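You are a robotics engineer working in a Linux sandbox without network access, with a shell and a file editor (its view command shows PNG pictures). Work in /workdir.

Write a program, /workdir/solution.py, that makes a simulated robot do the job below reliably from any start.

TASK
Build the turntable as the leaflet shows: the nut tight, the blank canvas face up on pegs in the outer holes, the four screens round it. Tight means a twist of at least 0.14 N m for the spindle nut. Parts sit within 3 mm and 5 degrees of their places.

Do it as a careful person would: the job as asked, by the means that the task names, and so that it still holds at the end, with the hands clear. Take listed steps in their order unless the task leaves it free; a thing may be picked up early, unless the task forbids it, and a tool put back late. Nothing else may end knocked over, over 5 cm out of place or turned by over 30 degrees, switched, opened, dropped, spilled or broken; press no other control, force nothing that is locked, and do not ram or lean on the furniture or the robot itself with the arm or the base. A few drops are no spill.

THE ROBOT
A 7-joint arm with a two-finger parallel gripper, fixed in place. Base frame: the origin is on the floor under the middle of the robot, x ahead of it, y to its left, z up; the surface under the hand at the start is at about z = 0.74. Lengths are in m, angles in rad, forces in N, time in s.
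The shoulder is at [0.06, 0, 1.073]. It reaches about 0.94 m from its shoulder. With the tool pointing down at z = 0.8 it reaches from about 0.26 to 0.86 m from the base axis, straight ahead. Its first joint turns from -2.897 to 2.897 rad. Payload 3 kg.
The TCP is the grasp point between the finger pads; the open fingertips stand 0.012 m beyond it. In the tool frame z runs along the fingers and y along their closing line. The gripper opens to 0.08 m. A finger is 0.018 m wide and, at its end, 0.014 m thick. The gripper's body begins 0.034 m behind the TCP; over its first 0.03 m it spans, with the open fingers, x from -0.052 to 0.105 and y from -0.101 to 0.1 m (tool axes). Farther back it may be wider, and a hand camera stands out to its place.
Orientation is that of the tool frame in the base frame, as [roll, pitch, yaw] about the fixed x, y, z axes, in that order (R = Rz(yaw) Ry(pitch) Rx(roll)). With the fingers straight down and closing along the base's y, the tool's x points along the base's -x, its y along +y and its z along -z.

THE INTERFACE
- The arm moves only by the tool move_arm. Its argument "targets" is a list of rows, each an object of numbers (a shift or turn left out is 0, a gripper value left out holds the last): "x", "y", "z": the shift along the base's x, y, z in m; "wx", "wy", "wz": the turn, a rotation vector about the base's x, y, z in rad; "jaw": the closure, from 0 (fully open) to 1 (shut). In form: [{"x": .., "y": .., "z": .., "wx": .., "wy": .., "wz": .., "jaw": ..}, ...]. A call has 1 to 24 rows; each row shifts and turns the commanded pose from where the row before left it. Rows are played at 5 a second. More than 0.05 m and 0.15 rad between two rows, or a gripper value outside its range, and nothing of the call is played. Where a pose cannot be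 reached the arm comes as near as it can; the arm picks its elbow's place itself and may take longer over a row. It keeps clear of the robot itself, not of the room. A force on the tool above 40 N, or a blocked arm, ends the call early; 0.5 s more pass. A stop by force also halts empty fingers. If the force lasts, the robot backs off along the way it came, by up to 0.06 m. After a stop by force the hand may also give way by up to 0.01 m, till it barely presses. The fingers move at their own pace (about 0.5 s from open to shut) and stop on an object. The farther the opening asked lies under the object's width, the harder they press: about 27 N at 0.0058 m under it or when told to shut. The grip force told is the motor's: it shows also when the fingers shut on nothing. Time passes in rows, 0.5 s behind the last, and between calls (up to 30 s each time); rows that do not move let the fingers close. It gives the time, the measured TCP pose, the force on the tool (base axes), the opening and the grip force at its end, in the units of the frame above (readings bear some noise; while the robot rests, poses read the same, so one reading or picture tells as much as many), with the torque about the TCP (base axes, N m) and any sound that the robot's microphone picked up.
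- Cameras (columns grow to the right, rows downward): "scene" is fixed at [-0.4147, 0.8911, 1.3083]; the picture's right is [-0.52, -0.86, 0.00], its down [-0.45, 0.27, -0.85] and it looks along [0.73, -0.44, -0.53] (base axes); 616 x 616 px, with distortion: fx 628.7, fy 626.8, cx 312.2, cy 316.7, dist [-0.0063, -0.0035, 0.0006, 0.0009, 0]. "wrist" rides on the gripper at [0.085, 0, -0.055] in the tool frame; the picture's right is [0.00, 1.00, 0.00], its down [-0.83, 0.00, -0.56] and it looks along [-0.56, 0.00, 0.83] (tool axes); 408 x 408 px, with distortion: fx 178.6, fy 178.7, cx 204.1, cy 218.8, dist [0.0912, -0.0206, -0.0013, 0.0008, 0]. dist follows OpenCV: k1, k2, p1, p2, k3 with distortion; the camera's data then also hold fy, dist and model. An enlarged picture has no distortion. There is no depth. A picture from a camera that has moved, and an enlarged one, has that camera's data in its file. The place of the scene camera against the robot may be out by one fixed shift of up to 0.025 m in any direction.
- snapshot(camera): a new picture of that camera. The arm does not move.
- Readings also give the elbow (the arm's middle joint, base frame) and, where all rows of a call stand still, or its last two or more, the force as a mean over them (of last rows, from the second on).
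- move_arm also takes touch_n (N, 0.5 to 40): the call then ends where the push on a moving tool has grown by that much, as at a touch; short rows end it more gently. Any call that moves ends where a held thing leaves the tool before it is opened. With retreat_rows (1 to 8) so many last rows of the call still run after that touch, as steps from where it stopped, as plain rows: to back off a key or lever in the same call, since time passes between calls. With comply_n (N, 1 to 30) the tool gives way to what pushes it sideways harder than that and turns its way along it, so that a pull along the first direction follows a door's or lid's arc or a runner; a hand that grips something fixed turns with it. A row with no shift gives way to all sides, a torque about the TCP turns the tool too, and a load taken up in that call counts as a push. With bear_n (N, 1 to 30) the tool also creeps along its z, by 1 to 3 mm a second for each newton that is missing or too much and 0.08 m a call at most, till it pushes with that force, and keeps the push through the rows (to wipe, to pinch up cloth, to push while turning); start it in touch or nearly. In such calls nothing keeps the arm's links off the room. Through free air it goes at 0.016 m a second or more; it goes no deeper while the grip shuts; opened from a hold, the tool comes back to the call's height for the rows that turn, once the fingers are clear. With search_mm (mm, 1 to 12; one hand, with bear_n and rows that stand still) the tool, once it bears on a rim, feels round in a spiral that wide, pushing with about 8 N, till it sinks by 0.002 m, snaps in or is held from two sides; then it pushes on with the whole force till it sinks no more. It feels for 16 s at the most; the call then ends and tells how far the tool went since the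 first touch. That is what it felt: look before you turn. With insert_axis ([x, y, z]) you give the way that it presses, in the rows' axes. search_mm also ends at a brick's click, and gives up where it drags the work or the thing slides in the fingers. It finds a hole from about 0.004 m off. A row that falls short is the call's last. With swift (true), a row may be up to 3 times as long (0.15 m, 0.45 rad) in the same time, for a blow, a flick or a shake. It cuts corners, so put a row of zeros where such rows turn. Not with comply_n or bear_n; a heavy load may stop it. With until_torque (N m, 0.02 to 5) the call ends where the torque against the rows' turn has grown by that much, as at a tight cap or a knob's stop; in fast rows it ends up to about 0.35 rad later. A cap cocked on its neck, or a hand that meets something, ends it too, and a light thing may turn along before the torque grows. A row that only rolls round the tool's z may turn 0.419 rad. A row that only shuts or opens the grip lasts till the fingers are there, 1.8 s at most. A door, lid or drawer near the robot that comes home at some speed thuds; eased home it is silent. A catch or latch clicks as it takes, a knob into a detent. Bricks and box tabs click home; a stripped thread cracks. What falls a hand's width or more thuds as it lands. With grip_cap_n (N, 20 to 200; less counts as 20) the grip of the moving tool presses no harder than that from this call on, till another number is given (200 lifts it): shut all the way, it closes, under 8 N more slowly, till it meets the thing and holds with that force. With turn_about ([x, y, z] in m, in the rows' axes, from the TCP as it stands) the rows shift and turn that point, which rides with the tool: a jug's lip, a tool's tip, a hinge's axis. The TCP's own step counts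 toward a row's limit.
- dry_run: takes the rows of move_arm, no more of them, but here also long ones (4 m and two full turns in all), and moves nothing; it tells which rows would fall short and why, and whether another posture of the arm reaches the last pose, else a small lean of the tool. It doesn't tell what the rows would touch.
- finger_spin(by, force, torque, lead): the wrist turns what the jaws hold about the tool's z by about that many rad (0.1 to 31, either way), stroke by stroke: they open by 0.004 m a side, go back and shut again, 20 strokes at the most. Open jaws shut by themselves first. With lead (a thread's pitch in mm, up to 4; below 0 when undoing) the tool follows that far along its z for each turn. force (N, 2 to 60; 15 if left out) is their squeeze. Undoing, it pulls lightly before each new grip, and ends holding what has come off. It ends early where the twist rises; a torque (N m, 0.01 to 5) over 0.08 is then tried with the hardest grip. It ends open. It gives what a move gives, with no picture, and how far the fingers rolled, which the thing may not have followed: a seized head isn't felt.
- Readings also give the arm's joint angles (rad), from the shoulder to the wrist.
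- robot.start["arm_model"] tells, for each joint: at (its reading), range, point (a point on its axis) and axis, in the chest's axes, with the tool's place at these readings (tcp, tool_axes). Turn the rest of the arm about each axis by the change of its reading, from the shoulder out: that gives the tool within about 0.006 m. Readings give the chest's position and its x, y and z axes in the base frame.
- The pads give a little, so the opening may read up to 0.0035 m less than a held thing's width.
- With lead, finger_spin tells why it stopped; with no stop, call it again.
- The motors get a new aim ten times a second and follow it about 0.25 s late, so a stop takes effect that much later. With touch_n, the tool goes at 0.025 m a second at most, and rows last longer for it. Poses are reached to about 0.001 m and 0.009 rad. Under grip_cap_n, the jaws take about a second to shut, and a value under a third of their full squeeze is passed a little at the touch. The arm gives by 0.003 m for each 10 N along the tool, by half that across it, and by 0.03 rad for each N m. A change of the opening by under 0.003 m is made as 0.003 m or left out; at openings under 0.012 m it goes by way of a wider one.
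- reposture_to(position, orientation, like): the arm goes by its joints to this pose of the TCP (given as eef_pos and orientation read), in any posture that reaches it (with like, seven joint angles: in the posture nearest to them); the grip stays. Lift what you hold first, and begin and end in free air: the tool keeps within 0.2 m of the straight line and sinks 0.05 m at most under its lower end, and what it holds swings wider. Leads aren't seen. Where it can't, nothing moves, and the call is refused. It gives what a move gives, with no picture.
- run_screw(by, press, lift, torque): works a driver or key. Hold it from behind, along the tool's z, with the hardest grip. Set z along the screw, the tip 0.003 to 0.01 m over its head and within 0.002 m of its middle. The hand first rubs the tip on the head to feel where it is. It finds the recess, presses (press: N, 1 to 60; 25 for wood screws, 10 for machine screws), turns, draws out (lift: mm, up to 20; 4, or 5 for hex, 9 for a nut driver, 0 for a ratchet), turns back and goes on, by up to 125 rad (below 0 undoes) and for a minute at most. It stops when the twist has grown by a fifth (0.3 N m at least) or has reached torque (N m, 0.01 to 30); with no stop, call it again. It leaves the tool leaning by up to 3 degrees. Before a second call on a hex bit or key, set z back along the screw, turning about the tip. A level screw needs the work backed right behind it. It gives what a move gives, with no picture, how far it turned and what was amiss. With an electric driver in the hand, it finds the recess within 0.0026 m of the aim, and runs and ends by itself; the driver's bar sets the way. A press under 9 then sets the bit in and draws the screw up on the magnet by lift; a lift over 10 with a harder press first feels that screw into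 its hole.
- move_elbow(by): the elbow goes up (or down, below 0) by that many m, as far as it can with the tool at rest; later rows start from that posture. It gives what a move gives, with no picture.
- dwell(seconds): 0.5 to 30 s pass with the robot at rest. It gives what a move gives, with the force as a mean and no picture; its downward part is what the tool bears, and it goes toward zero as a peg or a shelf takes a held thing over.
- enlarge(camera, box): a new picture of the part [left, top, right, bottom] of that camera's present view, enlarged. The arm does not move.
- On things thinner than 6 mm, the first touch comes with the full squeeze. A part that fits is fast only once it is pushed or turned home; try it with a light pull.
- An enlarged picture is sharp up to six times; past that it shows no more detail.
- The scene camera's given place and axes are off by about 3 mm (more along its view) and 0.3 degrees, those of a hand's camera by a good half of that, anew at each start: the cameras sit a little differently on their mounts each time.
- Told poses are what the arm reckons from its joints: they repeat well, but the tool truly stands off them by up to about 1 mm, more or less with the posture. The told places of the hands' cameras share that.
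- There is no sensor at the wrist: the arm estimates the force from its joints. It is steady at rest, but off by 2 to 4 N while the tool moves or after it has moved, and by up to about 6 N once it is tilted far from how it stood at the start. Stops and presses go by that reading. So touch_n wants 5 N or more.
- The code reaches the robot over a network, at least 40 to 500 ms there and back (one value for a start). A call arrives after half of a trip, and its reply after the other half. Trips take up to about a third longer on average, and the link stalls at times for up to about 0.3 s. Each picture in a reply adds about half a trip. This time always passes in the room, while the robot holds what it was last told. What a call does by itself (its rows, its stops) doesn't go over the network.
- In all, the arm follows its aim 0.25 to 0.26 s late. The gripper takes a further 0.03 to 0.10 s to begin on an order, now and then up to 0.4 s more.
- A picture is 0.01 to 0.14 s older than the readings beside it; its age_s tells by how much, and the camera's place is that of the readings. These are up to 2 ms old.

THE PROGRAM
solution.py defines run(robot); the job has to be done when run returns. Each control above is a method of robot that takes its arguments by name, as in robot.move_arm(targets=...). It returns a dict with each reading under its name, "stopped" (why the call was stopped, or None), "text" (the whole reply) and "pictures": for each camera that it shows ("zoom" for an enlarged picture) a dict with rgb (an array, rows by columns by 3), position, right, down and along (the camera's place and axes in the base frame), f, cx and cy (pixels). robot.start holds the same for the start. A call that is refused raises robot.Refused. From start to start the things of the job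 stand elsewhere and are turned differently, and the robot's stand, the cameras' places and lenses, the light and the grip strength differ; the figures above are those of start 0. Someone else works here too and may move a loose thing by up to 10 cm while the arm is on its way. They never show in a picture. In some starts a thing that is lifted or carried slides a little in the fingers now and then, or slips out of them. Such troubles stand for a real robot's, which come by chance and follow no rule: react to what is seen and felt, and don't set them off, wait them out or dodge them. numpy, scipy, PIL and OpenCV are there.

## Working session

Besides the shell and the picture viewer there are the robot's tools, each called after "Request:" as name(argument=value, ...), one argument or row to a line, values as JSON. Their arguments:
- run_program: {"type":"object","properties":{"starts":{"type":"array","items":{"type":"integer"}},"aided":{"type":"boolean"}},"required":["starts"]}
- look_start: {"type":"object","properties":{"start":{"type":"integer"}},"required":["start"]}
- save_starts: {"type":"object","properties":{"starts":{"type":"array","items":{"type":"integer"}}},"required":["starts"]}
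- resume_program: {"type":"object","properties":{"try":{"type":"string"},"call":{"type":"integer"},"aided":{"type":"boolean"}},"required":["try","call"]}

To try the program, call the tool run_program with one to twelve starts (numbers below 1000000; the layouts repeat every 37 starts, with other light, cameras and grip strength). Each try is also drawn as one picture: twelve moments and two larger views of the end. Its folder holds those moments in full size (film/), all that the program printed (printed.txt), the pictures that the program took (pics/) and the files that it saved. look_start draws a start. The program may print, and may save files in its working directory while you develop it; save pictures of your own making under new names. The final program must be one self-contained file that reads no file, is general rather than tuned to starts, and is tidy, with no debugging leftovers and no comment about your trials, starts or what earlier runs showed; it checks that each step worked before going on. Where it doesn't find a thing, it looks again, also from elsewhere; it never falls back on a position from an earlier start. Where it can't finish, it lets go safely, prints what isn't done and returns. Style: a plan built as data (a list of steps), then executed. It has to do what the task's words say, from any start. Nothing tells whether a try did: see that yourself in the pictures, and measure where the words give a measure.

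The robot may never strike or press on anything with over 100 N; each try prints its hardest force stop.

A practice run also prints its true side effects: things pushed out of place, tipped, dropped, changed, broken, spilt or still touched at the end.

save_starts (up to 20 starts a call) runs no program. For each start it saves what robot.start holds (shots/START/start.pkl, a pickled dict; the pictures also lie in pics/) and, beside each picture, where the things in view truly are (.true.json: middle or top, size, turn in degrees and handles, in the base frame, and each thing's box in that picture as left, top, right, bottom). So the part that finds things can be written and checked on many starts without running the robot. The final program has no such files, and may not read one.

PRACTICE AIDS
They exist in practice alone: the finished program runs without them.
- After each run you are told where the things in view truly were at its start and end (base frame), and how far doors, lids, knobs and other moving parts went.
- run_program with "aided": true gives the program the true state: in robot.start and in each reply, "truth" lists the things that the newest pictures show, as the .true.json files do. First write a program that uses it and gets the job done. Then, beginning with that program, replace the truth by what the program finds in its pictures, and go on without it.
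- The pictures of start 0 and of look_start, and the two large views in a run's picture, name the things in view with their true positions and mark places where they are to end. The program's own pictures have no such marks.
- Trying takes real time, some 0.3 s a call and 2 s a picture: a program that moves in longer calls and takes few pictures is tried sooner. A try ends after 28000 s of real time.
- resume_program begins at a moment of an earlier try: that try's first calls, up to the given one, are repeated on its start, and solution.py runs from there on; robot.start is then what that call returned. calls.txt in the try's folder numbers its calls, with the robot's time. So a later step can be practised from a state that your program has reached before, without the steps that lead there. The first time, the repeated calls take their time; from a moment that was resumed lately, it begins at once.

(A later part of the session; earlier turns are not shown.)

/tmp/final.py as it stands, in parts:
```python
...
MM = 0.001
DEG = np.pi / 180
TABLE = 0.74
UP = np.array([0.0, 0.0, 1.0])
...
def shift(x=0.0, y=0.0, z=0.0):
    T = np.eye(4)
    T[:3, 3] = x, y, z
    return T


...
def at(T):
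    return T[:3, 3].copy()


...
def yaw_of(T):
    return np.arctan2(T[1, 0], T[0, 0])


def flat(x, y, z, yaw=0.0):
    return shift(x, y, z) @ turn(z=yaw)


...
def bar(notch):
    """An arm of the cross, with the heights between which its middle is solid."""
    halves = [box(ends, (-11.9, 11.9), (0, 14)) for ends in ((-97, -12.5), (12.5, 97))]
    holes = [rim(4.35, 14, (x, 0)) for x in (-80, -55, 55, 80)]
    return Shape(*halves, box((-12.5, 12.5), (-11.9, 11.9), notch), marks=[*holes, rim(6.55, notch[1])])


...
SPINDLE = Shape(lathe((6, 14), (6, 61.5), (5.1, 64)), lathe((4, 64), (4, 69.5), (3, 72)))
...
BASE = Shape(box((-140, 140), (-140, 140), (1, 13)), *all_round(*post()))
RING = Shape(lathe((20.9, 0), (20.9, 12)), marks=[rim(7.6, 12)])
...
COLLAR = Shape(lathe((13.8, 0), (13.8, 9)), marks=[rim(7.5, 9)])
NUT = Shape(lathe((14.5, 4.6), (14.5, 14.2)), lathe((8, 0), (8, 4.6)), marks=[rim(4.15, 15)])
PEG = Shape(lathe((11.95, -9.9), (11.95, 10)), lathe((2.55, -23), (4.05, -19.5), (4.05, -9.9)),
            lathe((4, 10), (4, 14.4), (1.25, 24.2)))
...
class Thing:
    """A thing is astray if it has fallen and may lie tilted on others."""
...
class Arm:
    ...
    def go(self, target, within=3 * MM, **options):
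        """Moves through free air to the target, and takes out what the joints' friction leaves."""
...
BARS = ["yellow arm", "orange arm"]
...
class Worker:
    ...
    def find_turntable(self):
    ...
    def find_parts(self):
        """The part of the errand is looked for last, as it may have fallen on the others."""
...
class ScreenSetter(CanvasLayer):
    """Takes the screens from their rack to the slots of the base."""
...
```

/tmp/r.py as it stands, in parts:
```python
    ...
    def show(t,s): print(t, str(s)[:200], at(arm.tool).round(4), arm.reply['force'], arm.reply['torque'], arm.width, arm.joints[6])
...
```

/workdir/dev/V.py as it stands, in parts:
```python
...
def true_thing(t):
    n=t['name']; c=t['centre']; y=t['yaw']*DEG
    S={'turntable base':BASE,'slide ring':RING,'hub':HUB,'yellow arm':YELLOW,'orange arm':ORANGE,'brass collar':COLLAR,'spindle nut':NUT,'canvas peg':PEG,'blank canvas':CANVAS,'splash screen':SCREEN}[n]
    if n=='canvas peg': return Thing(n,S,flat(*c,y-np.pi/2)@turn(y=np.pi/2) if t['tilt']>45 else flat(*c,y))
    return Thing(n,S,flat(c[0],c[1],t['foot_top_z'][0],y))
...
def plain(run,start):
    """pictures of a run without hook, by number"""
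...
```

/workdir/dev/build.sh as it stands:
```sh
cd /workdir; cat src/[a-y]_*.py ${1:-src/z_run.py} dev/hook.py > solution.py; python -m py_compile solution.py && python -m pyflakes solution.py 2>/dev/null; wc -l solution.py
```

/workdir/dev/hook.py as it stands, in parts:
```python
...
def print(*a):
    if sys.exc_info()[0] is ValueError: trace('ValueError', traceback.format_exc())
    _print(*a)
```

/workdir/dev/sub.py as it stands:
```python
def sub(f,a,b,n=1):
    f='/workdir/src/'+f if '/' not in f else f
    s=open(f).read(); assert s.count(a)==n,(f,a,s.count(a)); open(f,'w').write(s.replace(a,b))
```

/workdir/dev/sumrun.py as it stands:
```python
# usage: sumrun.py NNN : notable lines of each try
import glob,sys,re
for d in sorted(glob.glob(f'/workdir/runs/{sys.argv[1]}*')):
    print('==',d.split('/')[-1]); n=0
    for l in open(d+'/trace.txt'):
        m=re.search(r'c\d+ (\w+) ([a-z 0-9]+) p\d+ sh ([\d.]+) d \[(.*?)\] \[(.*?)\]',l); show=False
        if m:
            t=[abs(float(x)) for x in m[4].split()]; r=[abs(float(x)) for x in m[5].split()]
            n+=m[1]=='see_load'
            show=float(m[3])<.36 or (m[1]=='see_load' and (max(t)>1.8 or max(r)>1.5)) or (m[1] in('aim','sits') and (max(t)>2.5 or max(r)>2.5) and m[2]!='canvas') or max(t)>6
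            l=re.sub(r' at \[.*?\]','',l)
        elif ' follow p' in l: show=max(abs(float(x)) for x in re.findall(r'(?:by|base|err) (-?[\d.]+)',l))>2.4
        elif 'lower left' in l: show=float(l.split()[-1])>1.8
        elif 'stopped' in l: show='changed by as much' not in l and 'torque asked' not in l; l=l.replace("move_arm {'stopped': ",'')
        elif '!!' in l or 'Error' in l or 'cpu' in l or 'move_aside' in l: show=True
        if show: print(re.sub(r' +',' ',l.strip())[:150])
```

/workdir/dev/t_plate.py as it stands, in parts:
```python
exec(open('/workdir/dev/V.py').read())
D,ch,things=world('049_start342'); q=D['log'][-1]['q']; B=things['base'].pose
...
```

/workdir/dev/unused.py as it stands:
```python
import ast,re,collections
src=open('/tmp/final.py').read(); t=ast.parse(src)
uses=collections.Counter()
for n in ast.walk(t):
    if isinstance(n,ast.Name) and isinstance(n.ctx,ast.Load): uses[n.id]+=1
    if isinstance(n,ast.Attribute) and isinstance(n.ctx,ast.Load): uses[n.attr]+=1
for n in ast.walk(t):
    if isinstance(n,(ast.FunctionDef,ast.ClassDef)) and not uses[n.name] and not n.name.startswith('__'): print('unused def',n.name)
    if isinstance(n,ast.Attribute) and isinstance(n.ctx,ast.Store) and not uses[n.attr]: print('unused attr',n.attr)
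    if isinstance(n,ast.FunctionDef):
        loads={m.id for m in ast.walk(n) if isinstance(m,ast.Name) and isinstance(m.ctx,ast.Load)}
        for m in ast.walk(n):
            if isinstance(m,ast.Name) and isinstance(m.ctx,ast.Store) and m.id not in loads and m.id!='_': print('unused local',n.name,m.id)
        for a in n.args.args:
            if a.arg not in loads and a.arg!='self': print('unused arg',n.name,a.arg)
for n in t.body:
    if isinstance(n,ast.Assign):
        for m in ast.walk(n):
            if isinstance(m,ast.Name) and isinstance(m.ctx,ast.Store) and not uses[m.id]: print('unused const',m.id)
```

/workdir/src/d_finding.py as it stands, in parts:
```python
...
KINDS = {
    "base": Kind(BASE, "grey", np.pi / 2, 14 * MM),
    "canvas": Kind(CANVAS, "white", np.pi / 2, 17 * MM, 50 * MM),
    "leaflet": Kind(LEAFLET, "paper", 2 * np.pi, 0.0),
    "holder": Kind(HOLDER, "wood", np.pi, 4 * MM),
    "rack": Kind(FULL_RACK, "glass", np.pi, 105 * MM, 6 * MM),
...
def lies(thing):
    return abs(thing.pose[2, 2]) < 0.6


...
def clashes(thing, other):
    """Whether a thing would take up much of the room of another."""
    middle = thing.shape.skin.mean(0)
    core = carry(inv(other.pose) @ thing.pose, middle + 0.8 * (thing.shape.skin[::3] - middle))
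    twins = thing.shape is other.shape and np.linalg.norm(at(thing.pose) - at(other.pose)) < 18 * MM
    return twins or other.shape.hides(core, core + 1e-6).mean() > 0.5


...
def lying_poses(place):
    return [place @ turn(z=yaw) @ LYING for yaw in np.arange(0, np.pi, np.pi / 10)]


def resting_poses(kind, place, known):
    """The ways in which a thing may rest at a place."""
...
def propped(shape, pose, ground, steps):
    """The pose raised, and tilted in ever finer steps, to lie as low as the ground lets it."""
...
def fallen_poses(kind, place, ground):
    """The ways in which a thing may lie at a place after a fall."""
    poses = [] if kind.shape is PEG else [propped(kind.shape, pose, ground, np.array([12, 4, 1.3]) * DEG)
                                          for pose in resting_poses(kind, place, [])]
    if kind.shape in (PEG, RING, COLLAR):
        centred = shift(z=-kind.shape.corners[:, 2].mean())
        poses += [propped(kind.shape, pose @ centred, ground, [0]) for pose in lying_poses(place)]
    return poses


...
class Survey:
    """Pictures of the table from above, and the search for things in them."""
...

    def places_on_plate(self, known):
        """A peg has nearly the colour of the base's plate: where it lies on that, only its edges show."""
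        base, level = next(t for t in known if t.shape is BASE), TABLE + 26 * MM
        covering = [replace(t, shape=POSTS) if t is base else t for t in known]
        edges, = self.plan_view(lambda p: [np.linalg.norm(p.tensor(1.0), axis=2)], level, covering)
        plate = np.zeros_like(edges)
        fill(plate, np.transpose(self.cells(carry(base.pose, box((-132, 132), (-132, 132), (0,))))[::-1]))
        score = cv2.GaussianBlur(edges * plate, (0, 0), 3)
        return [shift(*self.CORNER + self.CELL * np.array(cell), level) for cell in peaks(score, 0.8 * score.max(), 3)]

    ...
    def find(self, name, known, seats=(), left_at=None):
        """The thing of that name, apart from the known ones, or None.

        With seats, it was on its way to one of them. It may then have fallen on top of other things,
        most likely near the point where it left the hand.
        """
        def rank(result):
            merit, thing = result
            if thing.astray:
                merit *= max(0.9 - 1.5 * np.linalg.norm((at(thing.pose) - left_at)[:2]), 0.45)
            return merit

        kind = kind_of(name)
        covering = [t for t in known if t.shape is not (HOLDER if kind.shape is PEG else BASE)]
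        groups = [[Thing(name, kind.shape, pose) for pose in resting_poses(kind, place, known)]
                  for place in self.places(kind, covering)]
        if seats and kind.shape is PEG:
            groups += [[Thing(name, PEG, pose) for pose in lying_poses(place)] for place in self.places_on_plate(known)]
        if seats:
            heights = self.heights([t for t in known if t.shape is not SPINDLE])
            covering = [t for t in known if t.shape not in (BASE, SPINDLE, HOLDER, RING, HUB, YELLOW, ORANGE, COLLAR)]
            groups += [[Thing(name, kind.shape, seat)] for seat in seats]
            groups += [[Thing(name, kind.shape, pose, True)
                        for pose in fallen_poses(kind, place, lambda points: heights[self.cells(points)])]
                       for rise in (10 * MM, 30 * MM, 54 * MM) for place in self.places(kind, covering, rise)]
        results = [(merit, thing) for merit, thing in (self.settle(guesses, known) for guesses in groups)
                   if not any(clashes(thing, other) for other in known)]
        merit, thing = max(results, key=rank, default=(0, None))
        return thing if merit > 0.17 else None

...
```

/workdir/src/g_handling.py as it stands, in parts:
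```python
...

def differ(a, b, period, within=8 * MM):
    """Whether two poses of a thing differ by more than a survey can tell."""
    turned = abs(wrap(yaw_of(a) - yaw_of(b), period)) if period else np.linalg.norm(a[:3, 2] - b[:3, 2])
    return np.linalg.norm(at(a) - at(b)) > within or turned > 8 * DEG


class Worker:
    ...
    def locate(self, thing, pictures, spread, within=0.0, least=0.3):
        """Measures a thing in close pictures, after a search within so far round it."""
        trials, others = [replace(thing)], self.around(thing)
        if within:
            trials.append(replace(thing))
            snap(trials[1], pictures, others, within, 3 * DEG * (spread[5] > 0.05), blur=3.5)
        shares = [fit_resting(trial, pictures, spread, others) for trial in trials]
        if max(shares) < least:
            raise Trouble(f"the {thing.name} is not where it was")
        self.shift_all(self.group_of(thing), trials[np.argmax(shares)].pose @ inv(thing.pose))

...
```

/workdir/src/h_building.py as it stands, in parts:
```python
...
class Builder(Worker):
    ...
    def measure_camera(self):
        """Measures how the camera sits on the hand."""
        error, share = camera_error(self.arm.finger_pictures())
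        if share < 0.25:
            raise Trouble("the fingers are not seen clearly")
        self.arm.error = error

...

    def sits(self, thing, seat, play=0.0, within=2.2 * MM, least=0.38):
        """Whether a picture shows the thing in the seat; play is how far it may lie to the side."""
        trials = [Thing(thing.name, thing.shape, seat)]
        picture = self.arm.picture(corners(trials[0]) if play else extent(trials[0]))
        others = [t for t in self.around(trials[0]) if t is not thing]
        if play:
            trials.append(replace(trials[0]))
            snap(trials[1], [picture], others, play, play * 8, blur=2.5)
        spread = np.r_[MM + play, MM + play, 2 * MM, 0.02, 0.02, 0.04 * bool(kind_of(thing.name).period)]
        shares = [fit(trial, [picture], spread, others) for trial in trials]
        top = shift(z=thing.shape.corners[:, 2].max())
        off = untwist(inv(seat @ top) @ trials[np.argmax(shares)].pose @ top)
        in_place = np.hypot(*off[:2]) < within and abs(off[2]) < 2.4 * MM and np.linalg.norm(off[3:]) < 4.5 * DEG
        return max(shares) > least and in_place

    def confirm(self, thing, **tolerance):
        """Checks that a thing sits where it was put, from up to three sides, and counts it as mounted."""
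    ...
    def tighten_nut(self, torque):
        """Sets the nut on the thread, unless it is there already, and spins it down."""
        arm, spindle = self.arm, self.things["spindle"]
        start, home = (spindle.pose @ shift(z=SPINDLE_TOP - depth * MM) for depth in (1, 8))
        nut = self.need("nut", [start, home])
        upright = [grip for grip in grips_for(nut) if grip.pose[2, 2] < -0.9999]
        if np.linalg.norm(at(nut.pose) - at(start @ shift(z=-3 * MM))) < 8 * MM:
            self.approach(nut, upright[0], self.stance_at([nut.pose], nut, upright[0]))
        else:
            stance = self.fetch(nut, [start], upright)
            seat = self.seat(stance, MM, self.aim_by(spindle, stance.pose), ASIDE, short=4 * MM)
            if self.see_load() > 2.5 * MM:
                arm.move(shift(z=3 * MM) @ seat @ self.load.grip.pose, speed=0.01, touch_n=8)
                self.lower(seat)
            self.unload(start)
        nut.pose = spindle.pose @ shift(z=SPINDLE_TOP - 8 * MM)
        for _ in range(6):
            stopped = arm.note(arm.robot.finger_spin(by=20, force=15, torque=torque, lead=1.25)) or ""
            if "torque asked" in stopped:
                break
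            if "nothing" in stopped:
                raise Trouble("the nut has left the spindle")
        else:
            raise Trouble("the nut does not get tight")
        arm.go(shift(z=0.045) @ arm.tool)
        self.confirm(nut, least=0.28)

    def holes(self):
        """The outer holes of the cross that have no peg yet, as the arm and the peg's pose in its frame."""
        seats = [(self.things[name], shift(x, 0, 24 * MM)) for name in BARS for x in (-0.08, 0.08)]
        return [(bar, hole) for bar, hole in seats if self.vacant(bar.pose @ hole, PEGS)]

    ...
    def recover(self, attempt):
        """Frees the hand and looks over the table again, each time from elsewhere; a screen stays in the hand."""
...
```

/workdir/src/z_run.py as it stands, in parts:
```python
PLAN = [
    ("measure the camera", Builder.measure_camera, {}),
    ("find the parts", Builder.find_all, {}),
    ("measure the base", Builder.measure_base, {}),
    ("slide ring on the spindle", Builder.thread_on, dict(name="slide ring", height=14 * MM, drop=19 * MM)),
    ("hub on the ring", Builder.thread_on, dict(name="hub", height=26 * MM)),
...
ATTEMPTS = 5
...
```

View /tmp/v.png

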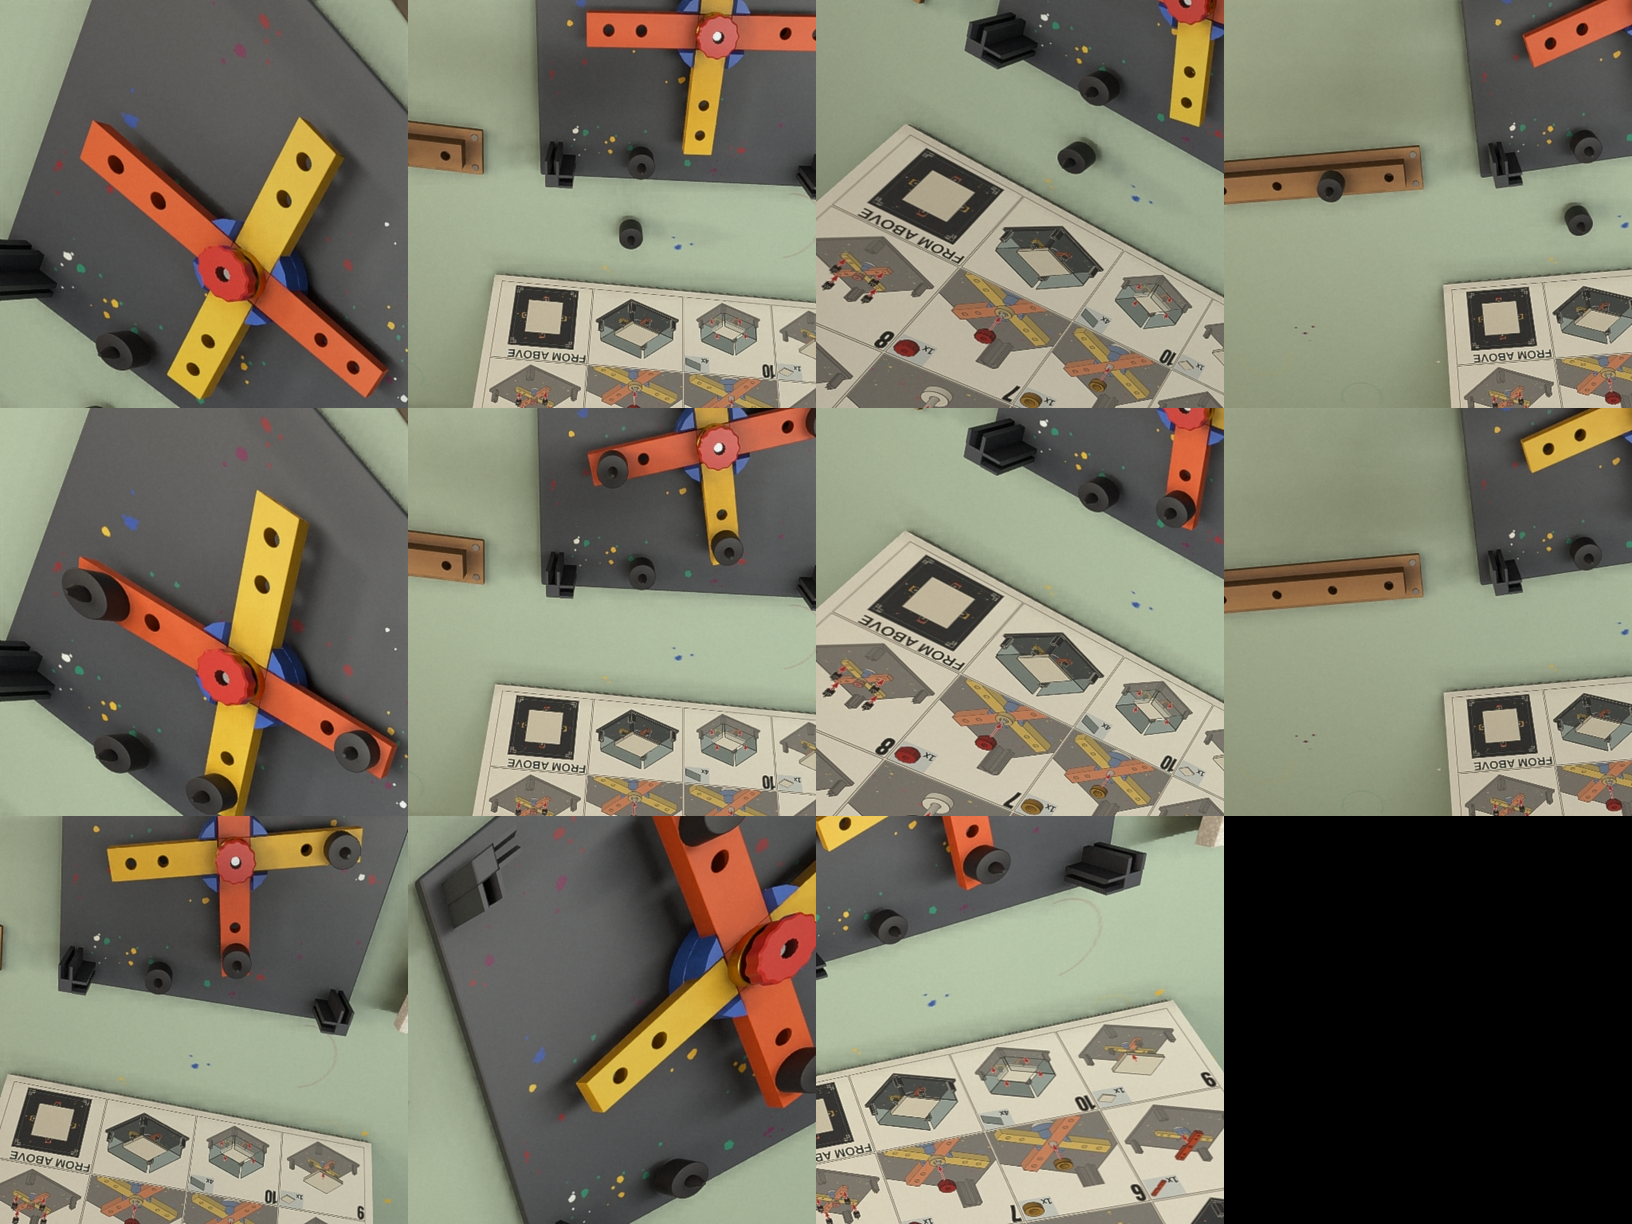

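```bash
cd /workdir && PYTHONPATH=dev python - <<'EOF'
from sub import sub
sub('d_finding.py', '''    def places_on_plate(self, known):
        """A peg has nearly the colour of the base's plate: where it lies on that, only its edges show."""
        base, level = next(t for t in known if t.shape is BASE), TABLE + 26 * MM
''', '''    def places_on_plate(self, known, rise):
        """A peg has nearly the colour of the base's plate: only its edges show, with its middle so high over it."""
        base, level = next(t for t in known if t.shape is BASE), TABLE + 14 * MM + rise
''')
sub('d_finding.py', '''            groups += [[Thing(name, PEG, pose) for pose in lying_poses(place)] for place in self.places_on_plate(known)]
''', '''            groups += [[Thing(name, PEG, place)] for place in self.places_on_plate(known, kind.foot)]
            groups += [[Thing(name, PEG, pose) for pose in lying_poses(place)]
                       for place in self.places_on_plate(known, 12 * MM)]
''')
EOF
cat > /tmp/t.py <<'EOF'
exec(open('/workdir/dev/V.py').read())
P,ch=plain('063_start389',389)
class W(Worker):
    def __init__(s): s.things={}; s.mounted=[]; s.load=None
_settle=Survey.settle; RES=[]
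def settle(s,g,k):
    r=_settle(s,g,k); RES.append(r); return r
Survey.settle=settle
for first in (310,372,511,585,630,682):
    pics=[p for n,p in P.items() if n>=first][:24]
    w=W(); w.survey=S=Survey(pics); base=S.find('base',[])
    y=yaw_of(base.pose); c=at(base.pose)
    w.things={'base':base,'spindle':Thing('spindle',SPINDLE,base.pose)}
    for n,h,a in (('slide ring',14,0),('hub',26,0),('yellow arm',40,0),('orange arm',40,90),('collar',54,0),('nut',64,0)):
        w.things[n]=Thing(n,KINDS[n].shape,flat(*c+h*MM*UP,(49+a)*DEG))
    if first>500:
        for k,(n,x) in enumerate((('yellow arm',.08),('orange arm',.08),('orange arm',-.08))):
            w.things[f'peg {k+1}']=Thing(f'peg {k+1}',PEG,w.things[n].pose@shift(x,0,.024))
    w.mounted=list(w.things); w.find_turntable()
    seats=[w.things[n].pose@shift(x,0,.024) for n in BARS for x in(-.08,.08)][:1 if first>500 else 4]
    w.errand=('peg',seats); w.left_at=np.array([.25,.32,.8]); 
    _find=S.find
    def find(name,known,*a):
        RES.clear(); find.known=known; return _find(name,known,*a)
    S.find=find
    t0=time.time(); w.find_parts()
    print(first,round(time.time()-t0),[at(p)[:2].round(3) for p in S.places_on_plate(find.known,.023)])
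    for m,t in sorted([r for r in RES if not any(clashes(r[1],o) for o in find.known)],key=lambda r:-r[0])[:5]: print('   ',round(float(m),2),at(t.pose).round(3),lies(t),t.astray)
    for p in pics: p._tensors.clear()
EOF
OMP_NUM_THREADS=1 python /tmp/t.py
```

```text
310 33 [array([0.38 , 0.448]), array([0.377, 0.457]), array([0.389, 0.445]), array([0.377, 0.439]), array([0.368, 0.451]), array([0.386, 0.436]), array([0.365, 0.442]), array([0.368, 0.463])]
    0.56 [0.379 0.45  0.777] False False
    0.56 [0.379 0.45  0.777] False False
    0.56 [0.379 0.45  0.777] False False
    0.55 [0.379 0.45  0.777] False False
    0.55 [0.379 0.451 0.777] False False
372 27 [array([0.38 , 0.448]), array([0.371, 0.445]), array([0.377, 0.457]), array([0.383, 0.439]), array([0.389, 0.451]), array([0.374, 0.436]), array([0.368, 0.454]), array([0.392, 0.442])]
    0.57 [0.379 0.451 0.777] False False
    0.57 [0.379 0.451 0.777] False False
    0.57 [0.379 0.451 0.777] False False
    0.57 [0.379 0.451 0.777] False False
    0.56 [0.379 0.451 0.777] False False
511 28 [array([0.38 , 0.451]), array([0.377, 0.442]), array([0.371, 0.454]), array([0.389, 0.448]), array([0.386, 0.439]), array([0.368, 0.445]), array([0.374, 0.463]), array([0.383, 0.46 ])]
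    0.55 [0.379 0.45  0.777] False False
    0.55 [0.379 0.45  0.777] False False
    0.55 [0.379 0.45  0.777] False False
    0.55 [0.379 0.45  0.777] False False
    0.55 [0.379 0.45  0.777] False False
585 24 [array([0.38 , 0.448]), array([0.371, 0.445]), array([0.377, 0.457]), array([0.383, 0.439]), array([0.389, 0.451]), array([0.368, 0.454]), array([0.374, 0.436]), array([0.392, 0.442])]
    0.58 [0.379 0.451 0.777] False False
    0.58 [0.379 0.451 0.777] False False
    0.58 [0.379 0.451 0.777] False False
    0.57 [0.379 0.451 0.777] False False
    0.57 [0.379 0.451 0.777] False False
630 24 [array([0.386, 0.445]), array([0.38 , 0.454]), array([0.389, 0.436]), array([0.377, 0.442]), array([0.371, 0.451]), array([0.38 , 0.433]), array([0.215, 0.4  ]), array([0.395, 0.448])]
    0.58 [0.379 0.451 0.777] False False
    0.58 [0.379 0.451 0.777] False False
    0.56 [0.379 0.451 0.777] False False
    0.55 [0.379 0.451 0.777] False False
    0.23 [0.38  0.451 0.766] True False
682 23 [array([0.377, 0.448]), array([0.38 , 0.439]), array([0.386, 0.451]), array([0.368, 0.445]), array([0.374, 0.457]), array([0.389, 0.442]), array([0.371, 0.436]), array([0.383, 0.46 ])]
    0.59 [0.379 0.451 0.777] False False
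    0.58 [0.379 0.451 0.777] False False
    0.58 [0.379 0.451 0.777] False False
    0.58 [0.379 0.451 0.777] False False
    0.58 [0.379 0.451 0.777] False False
```

```bash
cd /workdir && cat dev/drops.py; python dev/drops.py 2>&1 | cut -c1-200 | tail -60; ls runs | wc -l
```

```text
import glob,re
n=0
for f in sorted(glob.glob('runs/0*/trace.txt')):
    L=open(f).read().split('\n'); full=any('sits screen 4' in l for l in L); n+=full
    for i,l in enumerate(L):
        if ('left the tool' in l and '!!' not in l) or ('has left the fingers' in l and 'left the tool' not in L[i-1]) or 'slid in' in l:
            prev=[x for x in L[:i] if re.search(r' (sight|take|approach) .* p\d+ ',x)]
            if not prev: continue
            m=re.search(r'([\d.]+) c\d+ \w+ (.*?) p\d+.* at (\[.*?\])',prev[-1])
            tk=[x for x in L[:i] if re.search(r'c\d+ take.* w ',x)]; dt=float(l.split()[0])-float(tk[-1].split()[0]) if tk and float(tk[-1].split()[0])>float(m[1]) else None
            p=re.search(r'tcp (\[.*?\])',l)
            print(f.split('/')[1],m[2],m[3],'after take',dt and round(dt,1),l.split()[2],p and p[1], 'slid' in l)
print(n,'full')
026_start8 yellow arm [0.5909 0.1501 0.7395] after take 3.9 reposture_to [0.4474 0.2978 0.8599] False
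027_start12 collar [0.5193 0.0805 0.7398] after take 4.6 reposture_to [0.4775 0.277  0.8489] False
027_start2 slide ring [0.5166 0.2446 0.7405] after take None move_arm [0.517  0.2448 0.7846] False
027_start2 slide ring [0.5216 0.246  0.7412] after take 4.3 reposture_to [0.4587 0.465  0.8884] False
027_start9 screen 2 [0.49   0.5434 0.746 ] after take None !! None True
027_start9 screen 2 [0.492  0.5418 0.7462] after take None !! None True
028_start15 hub [0.521  0.2154 0.74  ] after take None move_arm [0.5207 0.215  0.7884] False
028_start2 slide ring [0.5162 0.2459 0.7403] after take 18.8 move_arm [0.4579 0.4609 0.7866] False
028_start5 hub [0.4819 0.2536 0.7407] after take None move_arm [0.4817 0.253  0.7888] False
028_start5 hub [0.4805 0.2562 0.7407] after take None move_arm [0.4812 0.2558 0.7874] False
028_start5 hub [0.4797 0.2572 0.7409] after take 4.6 move_arm [0.4795 0.2573 0.8182] False
028_start5 hub [0.4745 0.2581 0.7406] after take 6.0 reposture_to [0.3723 0.4108 0.8775] False
028_start8 hub [0.4061 0.1802 0.7399] after take 4.8 reposture_to [0.4077 0.2181 0.8562] False
028_start8 hub [0.4066 0.2038 0.7402] after take 4.8 reposture_to [0.3489 0.398  0.8826] False
029_start51 orange arm [0.5569 0.2091 0.7414] after take None move_arm [0.544  0.1696 0.7837] False
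029_start51 nut [0.6552 0.1502 0.7434] after take 50.1 move_arm [0.2934 0.5187 0.872 ] False
029_start51 peg 4 [0.5653 0.0711 0.7641] after take 13.4 reposture_to [0.4574 0.34   0.895 ] False
029_start58 slide ring [0.6211 0.0486 0.7401] after take 2.9 move_arm [0.621  0.049  0.8143] False
029_start59 rack [0.0625 0.7121 0.7456] after take None move_arm [0.019  0.6906 0.8709] False
029_start59 rack [0.0626 0.7121 0.7454] after take None !! None True
032_start51 peg 1 [0.5929 0.4579 0.7632] after take 2.8 move_arm [0.5925 0.4582 0.829 ] False
032_start64 collar [0.868  0.1876 0.7397] after take 2.3 move_arm [0.8678 0.1874 0.8149] False
033_start85 hub [0.4393 0.2783 0.7406] after take None move_arm [0.4391 0.2781 0.7885] False
034_start90 yellow arm [0.5633 0.1199 0.7401] after take 4.5 reposture_to [0.4034 0.3168 0.8839] False
034_start90 collar [ 0.6336 -0.0679  0.7408] after take 4.3 reposture_to [0.5673 0.1987 0.867 ] False
034_start90 rack [0.0985 0.6768 0.746 ] after take None !! None True
034_start95 slide ring [0.6214 0.0484 0.7398] after take 6.6 reposture_to [0.3811 0.5323 0.8867] False
034_start98 rack [0.4985 0.4108 0.7459] after take None move_arm [0.4521 0.3942 0.8713] False
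036_start101 collar [0.8689 0.1878 0.7397] after take 3.1 move_arm [0.868  0.1876 0.8148] False
036_start101 peg 2 [0.5279 0.1202 0.7632] after take None !! None False
036_start102 slide ring [0.6354 0.4615 0.7407] after take 6.0 move_arm [0.2774 0.512  0.8659] False
036_start102 slide ring [0.2859 0.5064 0.7543] after take 9.9 move_arm [0.3218 0.4718 0.8419] False
036_start102 orange arm [0.5493 0.2061 0.7399] after take 4.7 reposture_to [0.4569 0.3246 0.8673] False
036_start102 nut [0.6104 0.0271 0.7403] after take None move_arm [0.6111 0.0271 0.7858] False
036_start103 slide ring [0.3948 0.1519 0.7413] after take 4.1 reposture_to [0.3893 0.2338 0.8288] False
036_start104 rack [0.0632 0.7828 0.746 ] after take None !! None True
036_start106 yellow arm [0.5429 0.1125 0.7403] after take None move_arm [0.5078 0.0897 0.785 ] False
036_start93 orange arm [0.5008 0.1262 0.7401] after take 2.1 move_arm [0.4713 0.0968 0.845 ] False
036_start93 rack [-0.0092  0.7134  0.7462] after take None move_arm [0.0575 0.7121 0.8718] False
036_start93 rack [-0.0094  0.7127  0.7457] after take None !! None True
043_start102 orange arm [0.5491 0.2063 0.7397] after take 2.1 move_arm [0.5138 0.1842 0.8313] False
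043_start216 peg 3 [ 0.8598 -0.3905  0.7627] after take 4.7 reposture_to [ 0.8106 -0.3475  0.8262] False
043_start238 peg 4 [0.7585 0.3321 0.7637] after take 3.6 reposture_to [0.713  0.3783 0.8485] False
043_start238 peg 4 [0.6985 0.4105 0.7524] after take 9.4 move_arm [0.5269 0.1367 0.7855] False
049_start337 slide ring [ 0.4887 -0.1192  0.7405] after take 2.4 move_arm [ 0.4889 -0.1187  0.8418] False
049_start337 hub [ 0.5636 -0.1204  0.7405] after take 5.4 reposture_to [ 0.6082 -0.0303  0.8502] False
049_start342 peg 2 [ 0.4489 -0.2699  0.7631] after take 4.2 reposture_to [0.5044 0.0532 0.8875] False
053_start347 slide ring [0.3374 0.239  0.7406] after take 2.6 move_arm [0.3372 0.239  0.8438] False
053_start347 slide ring [0.3399 0.238  0.7403] after take 9.7 move_arm [0.2453 0.5607 0.8647] False
053_start350 yellow arm [0.4533 0.1778 0.7404] after take 3.2 move_arm [0.4846 0.206  0.8445] False
054_start357 peg 3 [ 0.7798 -0.3361  0.762 ] after take 5.2 reposture_to [ 0.7905 -0.2296  0.9675] False
054_start358 peg 4 [0.6952 0.3716 0.7517] after take 6.2 reposture_to [0.5201 0.4948 0.8674] False
054_start358 rack [-0.0081  0.7834  0.7464] after take None !! None True
054_start362 collar [0.6765 0.1138 0.7393] after take 2.5 move_arm [0.677  0.1134 0.8138] False
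055_start368 hub [0.7335 0.1668 0.7402] after take 2.9 move_arm [0.7328 0.1662 0.8191] False
055_start370 peg 2 [ 0.6141 -0.0348  0.7626] after take 4.1 reposture_to [0.6231 0.1253 0.8475] False
055_start370 peg 4 [0.7347 0.2669 0.7522] after take None !! None True
055_start370 peg 4 [0.7347 0.2669 0.7522] after take None !! None True
062_start379 rack [0.4986 0.5594 0.7454] after take None move_arm [0.5448 0.5432 0.8709] False
120 full
216
```

```bash
cd /workdir && PYTHONPATH=dev python - <<'EOF'
from sub import sub
sub('d_finding.py', '''    """The ways in which a thing may lie at a place after a fall."""
    poses = [] if kind.shape is PEG else [propped(kind.shape, pose, ground, np.array([12, 4, 1.3]) * DEG)
                                          for pose in resting_poses(kind, place, [])]
    if kind.shape in (PEG, RING, COLLAR):
''', '''    """The ways in which a thing may stand or lie at a place after a fall."""
    tilts = [0] if kind.shape is PEG else np.array([12, 4, 1.3]) * DEG
    poses = [propped(kind.shape, pose, ground, tilts) for pose in resting_poses(kind, place, [])]
    if kind.shape in (RING, COLLAR):
''')
EOF
sed -i 's/if not any(clashes(r\[1\],o) for o in find.known)\]/if not any(clashes(r[1],o) for o in find.known) and np.linalg.norm(at(r[1].pose)[:2]-(.379,.451))>.01]/; s/\[:5\]: print/[:3]: print/; s/print(first,round(time.time()-t0),.*/print(first,round(time.time()-t0),at(w.things["peg 4"].pose),w.things["peg 4"].astray)/' /tmp/t.py; OMP_NUM_THREADS=1 python /tmp/t.py
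```

```text
310 31 [0.3788 0.4503 0.777 ] False
    0.19 [0.283 0.235 0.827] False True
    0.16 [0.438 0.387 0.815] True True
    0.16 [0.282 0.351 0.799] True True
372 25 [0.379  0.4508 0.777 ] False
    0.24 [0.297 0.221 0.827] False True
    0.22 [0.296 0.222 0.827] False True
    0.17 [0.283 0.127 0.763] False True
511 23 [0.3787 0.4505 0.777 ] False
    0.19 [0.228 0.408 0.766] True False
    0.16 [0.293 0.355 0.797] True True
    0.16 [0.438 0.387 0.816] True True
585 23 [0.379  0.4506 0.777 ] False
    0.54 [0.198 0.43  0.804] False False
    0.22 [0.295 0.222 0.816] True True
    0.22 [0.295 0.222 0.816] True True
630 24 [0.3785 0.4509 0.777 ] False
    0.17 [0.228 0.408 0.766] True False
    0.15 [0.216 0.418 0.766] True False
    0.15 [0.224 0.411 0.777] False False
682 25 [0.3789 0.4507 0.777 ] False
    0.19 [0.293 0.219 0.814] True True
    0.18 [0.35  0.35  0.766] True False
    0.15 [0.801 0.564 0.763] False True
```

```bash
cd /workdir && sh dev/build.sh
```

```text
2244 solution.py
```

Request:
run_program(
  starts=[389,358],
)

```text
start 389: the program ran to its end; ended at 1249 s after 744 calls; force stops 0; side effects: none; picture: runs/065_start389/film.png
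truly, at the start (base frame, m): turntable base middle [0.27, 0.395, 0.776], turned 139.0 degrees; slide ring middle [0.6, 0.395, 0.746], turned 93.0 degrees; hub middle [0.446, 0.275, 0.756], turned 102.0 degrees; yellow arm middle [0.472, 0.178, 0.747], turned 36.0 degrees; orange arm middle [0.501, 0.126, 0.747], turned 45.0 degrees; brass collar middle [0.497, 0.041, 0.744], turned -94.0 degrees; canvas peg middle [0.435, 0.51, 0.763], turned -76.0 degrees; canvas peg middle [0.559, 0.301, 0.772], turned -45.0 degrees; canvas peg middle [0.583, 0.053, 0.763], turned 90.0 degrees; canvas peg middle [0.656, 0.296, 0.763], turned 177.0 degrees; blank canvas middle [0.108, 0.596, 0.798], turned -45.0 degrees; splash screen middle [-0.043, 0.747, 0.799], turned 45.0 degrees; splash screen middle [-0.02, 0.725, 0.799], turned 45.0 degrees; splash screen middle [0.004, 0.701, 0.799], turned 45.0 degrees; splash screen middle [0.025, 0.68, 0.799], turned 45.0 degrees; spindle nut middle [0.609, 0.16, 0.748], turned 140.0 degrees
truly, at the end (base frame, m): turntable base middle [0.27, 0.394, 0.776], turned 139.0 degrees; yellow arm middle [0.27, 0.395, 0.787], turned 48.0 degrees; orange arm middle [0.27, 0.395, 0.787], turned 138.0 degrees; canvas peg middle [0.324, 0.454, 0.804], turned -73.0 degrees; canvas peg middle [0.211, 0.448, 0.804], turned 3.0 degrees; canvas peg middle [0.329, 0.341, 0.804], turned -101.0 degrees; canvas peg middle [0.216, 0.336, 0.804], turned -135.0 degrees; blank canvas middle [0.27, 0.394, 0.822], turned -131.0 degrees; splash screen middle [0.189, 0.301, 0.807], turned -41.0 degrees; splash screen middle [0.364, 0.314, 0.807], turned 49.0 degrees; splash screen middle [0.351, 0.488, 0.807], turned 139.0 degrees; splash screen middle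 [0.176, 0.475, 0.807], turned 49.0 degrees; leaflet middle [0.505, 0.682, 0.873], turned -44.0 degrees
collar on the cross: the collar has left the fingers
screen 1 in its slots: the screen 1 slid in the fingers

start 358: the program ran to its end; ended at 1030 s after 723 calls; force stops 0; side effects: none; picture: runs/065_start358/film.png
truly, at the start (base frame, m): turntable base middle [0.285, 0.497, 0.776], turned -45.0 degrees; slide ring middle [0.184, 0.35, 0.746], turned -42.0 degrees; hub middle [0.448, 0.351, 0.756], turned 154.0 degrees; yellow arm middle [0.375, 0.216, 0.747], turned -82.0 degrees; orange arm middle [0.576, 0.245, 0.747], turned 127.0 degrees; brass collar middle [0.512, 0.067, 0.744], turned -16.0 degrees; canvas peg middle [0.608, 0.458, 0.763], turned -89.0 degrees; canvas peg middle [0.658, 0.44, 0.763], turned -136.0 degrees; canvas peg middle [0.598, 0.333, 0.772], turned -45.0 degrees; canvas peg middle [0.58, 0.284, 0.752], turned 7.0 degrees; blank canvas middle [0.108, 0.667, 0.798], turned -45.0 degrees; splash screen middle [-0.043, 0.818, 0.799], turned 45.0 degrees; splash screen middle [-0.02, 0.795, 0.799], turned 45.0 degrees; splash screen middle [0.004, 0.771, 0.799], turned 45.0 degrees; splash screen middle [0.025, 0.75, 0.799], turned 45.0 degrees; spindle nut middle [0.474, 0.145, 0.748], turned -30.0 degrees
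truly, at the end (base frame, m): turntable base middle [0.285, 0.497, 0.776], turned -45.0 degrees; slide ring middle [0.285, 0.497, 0.76], turned -29.0 degrees; hub middle [0.285, 0.497, 0.782], turned -135.0 degrees; yellow arm middle [0.285, 0.497, 0.787], turned -45.0 degrees; orange arm middle [0.285, 0.497, 0.787], turned 45.0 degrees; canvas peg middle [0.229, 0.441, 0.804], turned -89.0 degrees; canvas peg middle [0.341, 0.554, 0.804], turned -76.0 degrees; canvas peg middle [0.229, 0.553, 0.804], turned -60.0 degrees; canvas peg middle [0.342, 0.44, 0.804], turned -112.0 degrees; blank canvas middle [0.286, 0.497, 0.822], turned -135.0 degrees; splash screen middle [0.198, 0.409, 0.807], turned 135.0 degrees; splash screen middle [0.373, 0.585, 0.807], turned 135.0 degrees; splash screen middle [0.197, 0.585, 0.807], turned 45.0 degrees; splash screen middle [0.373, 0.409, 0.807], turned 45.0 degrees; leaflet middle [0.452, 0.789, 0.873], turned -33.0 degrees
hub on the ring: the hub is not where it was
peg 1 in an outer hole: a move ended early: stopped in row 5: the force on the tool changed by as much as was asked; the commanded pose now lies on the row's line, as far along as the tool got
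```

```bash
cd /workdir && python dev/sumrun.py 065; grep -n -B9 -A3 "!! take a move ended" runs/065_start358/trace.txt | cut -c1-260; grep -n -A28 finger_spin runs/063_start389/calls.txt | tail -12
```

```text
== 065_start358
103.1 c91 sight hub p42 sh 0.09 d [-0.4 -0. 0.2] [-0. -0. -0.9]
103.1 c91 sight hub p42 sh 0.09 d [ 1.9 1.6 -0. ] [0. 0. 3.1]
103.1 c91 !! take the hub is not where it was
278.3 c231 check_neighbours nut p98 sh 0.32 d [-1. 0.7 -0.1] [-0. -0. -0.]
278.3 c231 check_neighbours nut p98 sh 0.31 d [-1.2 0.9 -0.2] [-0. 0. -0.]
315.1 c266 sight nut p108 sh 0.31 d [-0. -0.3 -0. ] [-0. 0. -0.]
315.1 c266 sight nut p108 sh 0.31 d [-0. -0.3 -0. ] [-0. 0. -0.]
317.5 c268 sight nut p109 sh 0.35 d [ 0.2 0. -0.1] [ 0. 0. -0.]
786.2 c513 see_load canvas p191 sh 0.73 d [-3.8 0.1 -4.5] [ 0. 1.6 -0.2]
871.7 c582 sight rack p209 sh 0.34 d [0.5 0.7 0.8] [ 0. -0. 0.2]
1029.5 c723 cpu 232.448804672 rss 334
== 065_start389
247.1 c174 see_load orange arm p63 sh 0.69 d [ 0. -0. 0.4] [-0. 2.4 -0.1]
286.2 c201 'stopped in row 5: the held thing left the tool; the commande'} tcp [0.4973 0.0416 0.7849] F [-1.7, 1.1, 2.5] w 0.0
286.2 c201 !! take the collar has left the fingers
361.9 c249 sight collar p101 sh 0.21 d [-0.1 -1.3 0. ] [ 0. 0. -0.]
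867.5 c469 see_load canvas p159 sh 0.85 d [-3.2 0.2 -3.2] [-0.1 2.7 -0.1]
987.8 c552 see_load screen 1 p179 sh 0.86 d [ 1.7 0. 21.1] [-0.2 -0.1 0. ]
994.9 c556 !! take the screen 1 slid in the fingers
1246.4 c742 sits screen 2 p251 sh 0.82 d [-1.5 -2.9 0.4] [-1.5 0.8 -0.3]
1246.4 c742 sits screen 2 p251 sh 0.82 d [-1.5 -2.9 0.4] [-1.5 0.8 -0.3]
1246.4 c744 cpu 197.42969391900002 rss 360
140- 517.7 c310 check_neighbours peg 2 p121 sh 0.73 d [-1.  -0.2 -0.2] [ 0.  0. -0.] at [0.6581 0.4399 0.7628] 
141- 517.7 c310 check_neighbours peg 3 p121 sh 0.73 d [-0.8 -0.  -0.2] [ 0.  0. -0.] at [0.6084 0.4584 0.7628] 
142- 517.7 c310 check_neighbours peg 3 p121 sh 0.73 d [-0.8 -0.  -0.2] [ 0.  0. -0.] at [0.6084 0.4584 0.7628] 
143- 517.7 c311 sight peg 4 p122 sh 0.66 d [-0.4 -0.4 -0.2] [ 0.  -0.   0.1] at [0.5803 0.285  0.7518] 
144- 517.7 c311 sight peg 4 p122 sh 0.66 d [-0.4 -0.4 -0.2] [ 0.  -0.   0.1] at [0.5803 0.285  0.7518] 
145- 519.5 c313 sight peg 4 p123 sh 0.67 d [ 0.4 -0.1 -0.1] [-0. -0.  0.] at [0.5803 0.2854 0.7519] 
146- 519.5 c313 sight peg 4 p123 sh 0.67 d [ 0.4 -0.1 -0.1] [-0. -0.  0.] at [0.5803 0.2854 0.7519] 
147- 519.5 c313 sight peg 4 p123 sh 0.59 d [-0.   0.  -0.1] [ 0. -0. -0.] at [0.5802 0.2853 0.7519] 
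148- 523.5 c316     move_arm {'stopped': 'stopped in row 5: the force on the tool changed by as much a'} tcp [0.5813 0.2779 0.7576] F [-2.0, 1.1, 4.7] w 0.0356
149: 523.5 c316 !! take a move ended early: stopped in row 5: the force on the tool changed by as much as was asked; the commanded pose now lies on the row's line, as far along as the tool got
150- 540.6 c351 follow p143 by 0.0 off base 0.1 err 0.0
151- 540.6 c351 look_over_table leaflet[0.403 0.713] holder[0.58  0.351] rack[-0.009  0.785] stand[0.109 0.667] canvas[0.109 0.667] peg 1[0.598 0.333] peg 2[0.658 0.44 ] peg 3[0.608 0.458] peg 4(L)[0.58  0.285]
152- 572.1 c357 measure_base base p151 sh 0.71 d [-0.  -0.   0.1] [-0. -0. -0.] at [0.2855 0.4969 0.7401] 
258-258 536.7 s move_arm
259-259 537.9 s move_arm
260-260 539.1 s move_arm
261-261 541.3 s move_arm
262-262 542.8 s move_arm
263-263 544.5 s move_arm
264-264 544.8 s enlarge
265-265 547.6 s move_arm
266-266 550.0 s reposture_to
267-267 552.1 s reposture_to
268-268 553.5 s move_arm
269-269 555.8 s move_arm
```

```bash
cd /workdir && PYTHONPATH=dev python - <<'EOF'
from sub import sub
sub('g_handling.py', '''def differ(a, b, period''', '''def clarity(thing):
    """How well a thing's outline can agree with its edges: the nut is modelled without its lobes."""
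    return 0.7 if thing.shape is NUT else 1.0


def differ(a, b, period''')
sub('g_handling.py', "        if max(shares) < least:\n", "        if max(shares) < least * clarity(thing):\n")
sub('h_building.py', "within=2.2 * MM, least=0.38):", "within=2.2 * MM):")
sub('h_building.py', "return max(shares) > least and in_place", "return max(shares) > 0.38 * clarity(thing) and in_place")
sub('h_building.py', "self.confirm(nut, least=0.28)", "self.confirm(nut)")
EOF
sed '/^def run/,$d' src/z_run.py > /tmp/r.py; cat >> /tmp/r.py <<'EOF'
def run(robot):
    b = ScreenSetter(robot); b.arm.go(shift(z=.08)@b.arm.tool); b.measure_camera()
    B=flat(.27,.3945,.74,139*DEG); c=at(B)
    b.things={'base':Thing('base',BASE,B),'spindle':Thing('spindle',SPINDLE,B)}
    for n,h,a in (('slide ring',14,0),('hub',26,0),('yellow arm',40,0),('orange arm',40,90),('collar',54,0),('nut',64,0)):
        b.things[n]=Thing(n,KINDS[n].shape,flat(*c+h*MM*UP,(49+a)*DEG))
    b.mounted=list(b.things); b.errand=('peg',[bar.pose@h for bar,h in b.holes()])
    b.recover(0)
    for title, step, arguments in PLAN[10:15]:
        for attempt in range(ATTEMPTS):
            try:
                if attempt: b.recover(attempt - 1)
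                step(b, **arguments); break
            except b.failures as trouble: print(f"{title}: {trouble}")
EOF
sh dev/build.sh /tmp/r.py
```

```text
2248 solution.py
```

Request:
resume_program(
  try="063_start389",
  call=269,
)

```text
start 389: the program ran to its end; ended at 842 s after 184 calls; force stops 0; side effects: none; picture: runs/066_start389/film.png
truly, at the start (base frame, m): turntable base middle [0.27, 0.395, 0.776], turned 139.0 degrees; slide ring middle [0.6, 0.395, 0.746], turned 93.0 degrees; hub middle [0.446, 0.275, 0.756], turned 102.0 degrees; yellow arm middle [0.472, 0.178, 0.747], turned 36.0 degrees; orange arm middle [0.501, 0.126, 0.747], turned 45.0 degrees; brass collar middle [0.497, 0.041, 0.744], turned -94.0 degrees; canvas peg middle [0.435, 0.51, 0.763], turned -76.0 degrees; canvas peg middle [0.559, 0.301, 0.772], turned -45.0 degrees; canvas peg middle [0.583, 0.053, 0.763], turned 90.0 degrees; canvas peg middle [0.656, 0.296, 0.763], turned 177.0 degrees; blank canvas middle [0.108, 0.596, 0.798], turned -45.0 degrees; splash screen middle [-0.043, 0.747, 0.799], turned 45.0 degrees; splash screen middle [-0.02, 0.725, 0.799], turned 45.0 degrees; splash screen middle [0.004, 0.701, 0.799], turned 45.0 degrees; splash screen middle [0.025, 0.68, 0.799], turned 45.0 degrees; spindle nut middle [0.609, 0.16, 0.748], turned 140.0 degrees
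truly, at the end (base frame, m): turntable base middle [0.27, 0.394, 0.776], turned 139.0 degrees; slide ring middle [0.27, 0.395, 0.76], turned 65.0 degrees; hub middle [0.27, 0.394, 0.782], turned 140.0 degrees; yellow arm middle [0.27, 0.394, 0.787], turned 50.0 degrees; orange arm middle [0.27, 0.394, 0.787], turned 140.0 degrees; brass collar middle [0.27, 0.394, 0.798], turned -60.0 degrees; canvas peg middle [0.332, 0.344, 0.804], turned 5.0 degrees; canvas peg middle [0.321, 0.455, 0.804], turned 2.0 degrees; canvas peg middle [0.209, 0.445, 0.804], turned 81.0 degrees; canvas peg middle [0.219, 0.333, 0.804], turned 149.0 degrees; blank canvas middle [0.108, 0.596, 0.798], turned -45.0 degrees; splash screen middle [-0.043, 0.747, 0.799], turned 45.0 degrees; splash screen middle [-0.02, 0.725, 0.799], turned 45.0 degrees; splash screen middle [0.004, 0.701, 0.799], turned 45.0 degrees; splash screen middle [0.025, 0.68, 0.799], turned 45.0 degrees; spindle nut middle [0.27, 0.394, 0.812], turned -170.0 degrees
```

```bash
cd /workdir && grep "look_over_table\|take peg" runs/066_start389/trace.txt | cut -c1-300
```

```text
 591.6 c44 look_over_table canvas[0.107 0.596] leaflet[0.44  0.616] holder[0.579 0.281] rack[-0.01   0.713] peg 1[0.558 0.301] peg 2[0.433 0.511] peg 3[0.582 0.054] peg 4[0.378 0.451] stand[0.107 0.596]
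 658.6 c66 take peg 1 lean 0 cost 2.2 w 0.0228 F 44.1
 701.7 c95 take peg 2 lean 0 cost 0.1 w 0.0228 F 43.7
 754.6 c124 take peg 3 lean 0 cost 0.3 w 0.0228 F 43.5
 815.4 c164 take peg 4 lean 0 cost 0.3 w 0.0228 F 44.2
```

```bash
cd /workdir && cat src/[a-y]_*.py src/z_run.py > solution.py && cp solution.py /tmp/final.py && python -m py_compile solution.py && python dev/unused.py; wc -l solution.py; awk 'length>120' solution.py | wc -l; rm -rf /tmp/src_bak10; cp -r src /tmp/src_bak10; df -h /workdir | tail -1
```

```text
unused def run
2161 solution.py
0
/dev/vda        252G   15G   68G  18% /
```

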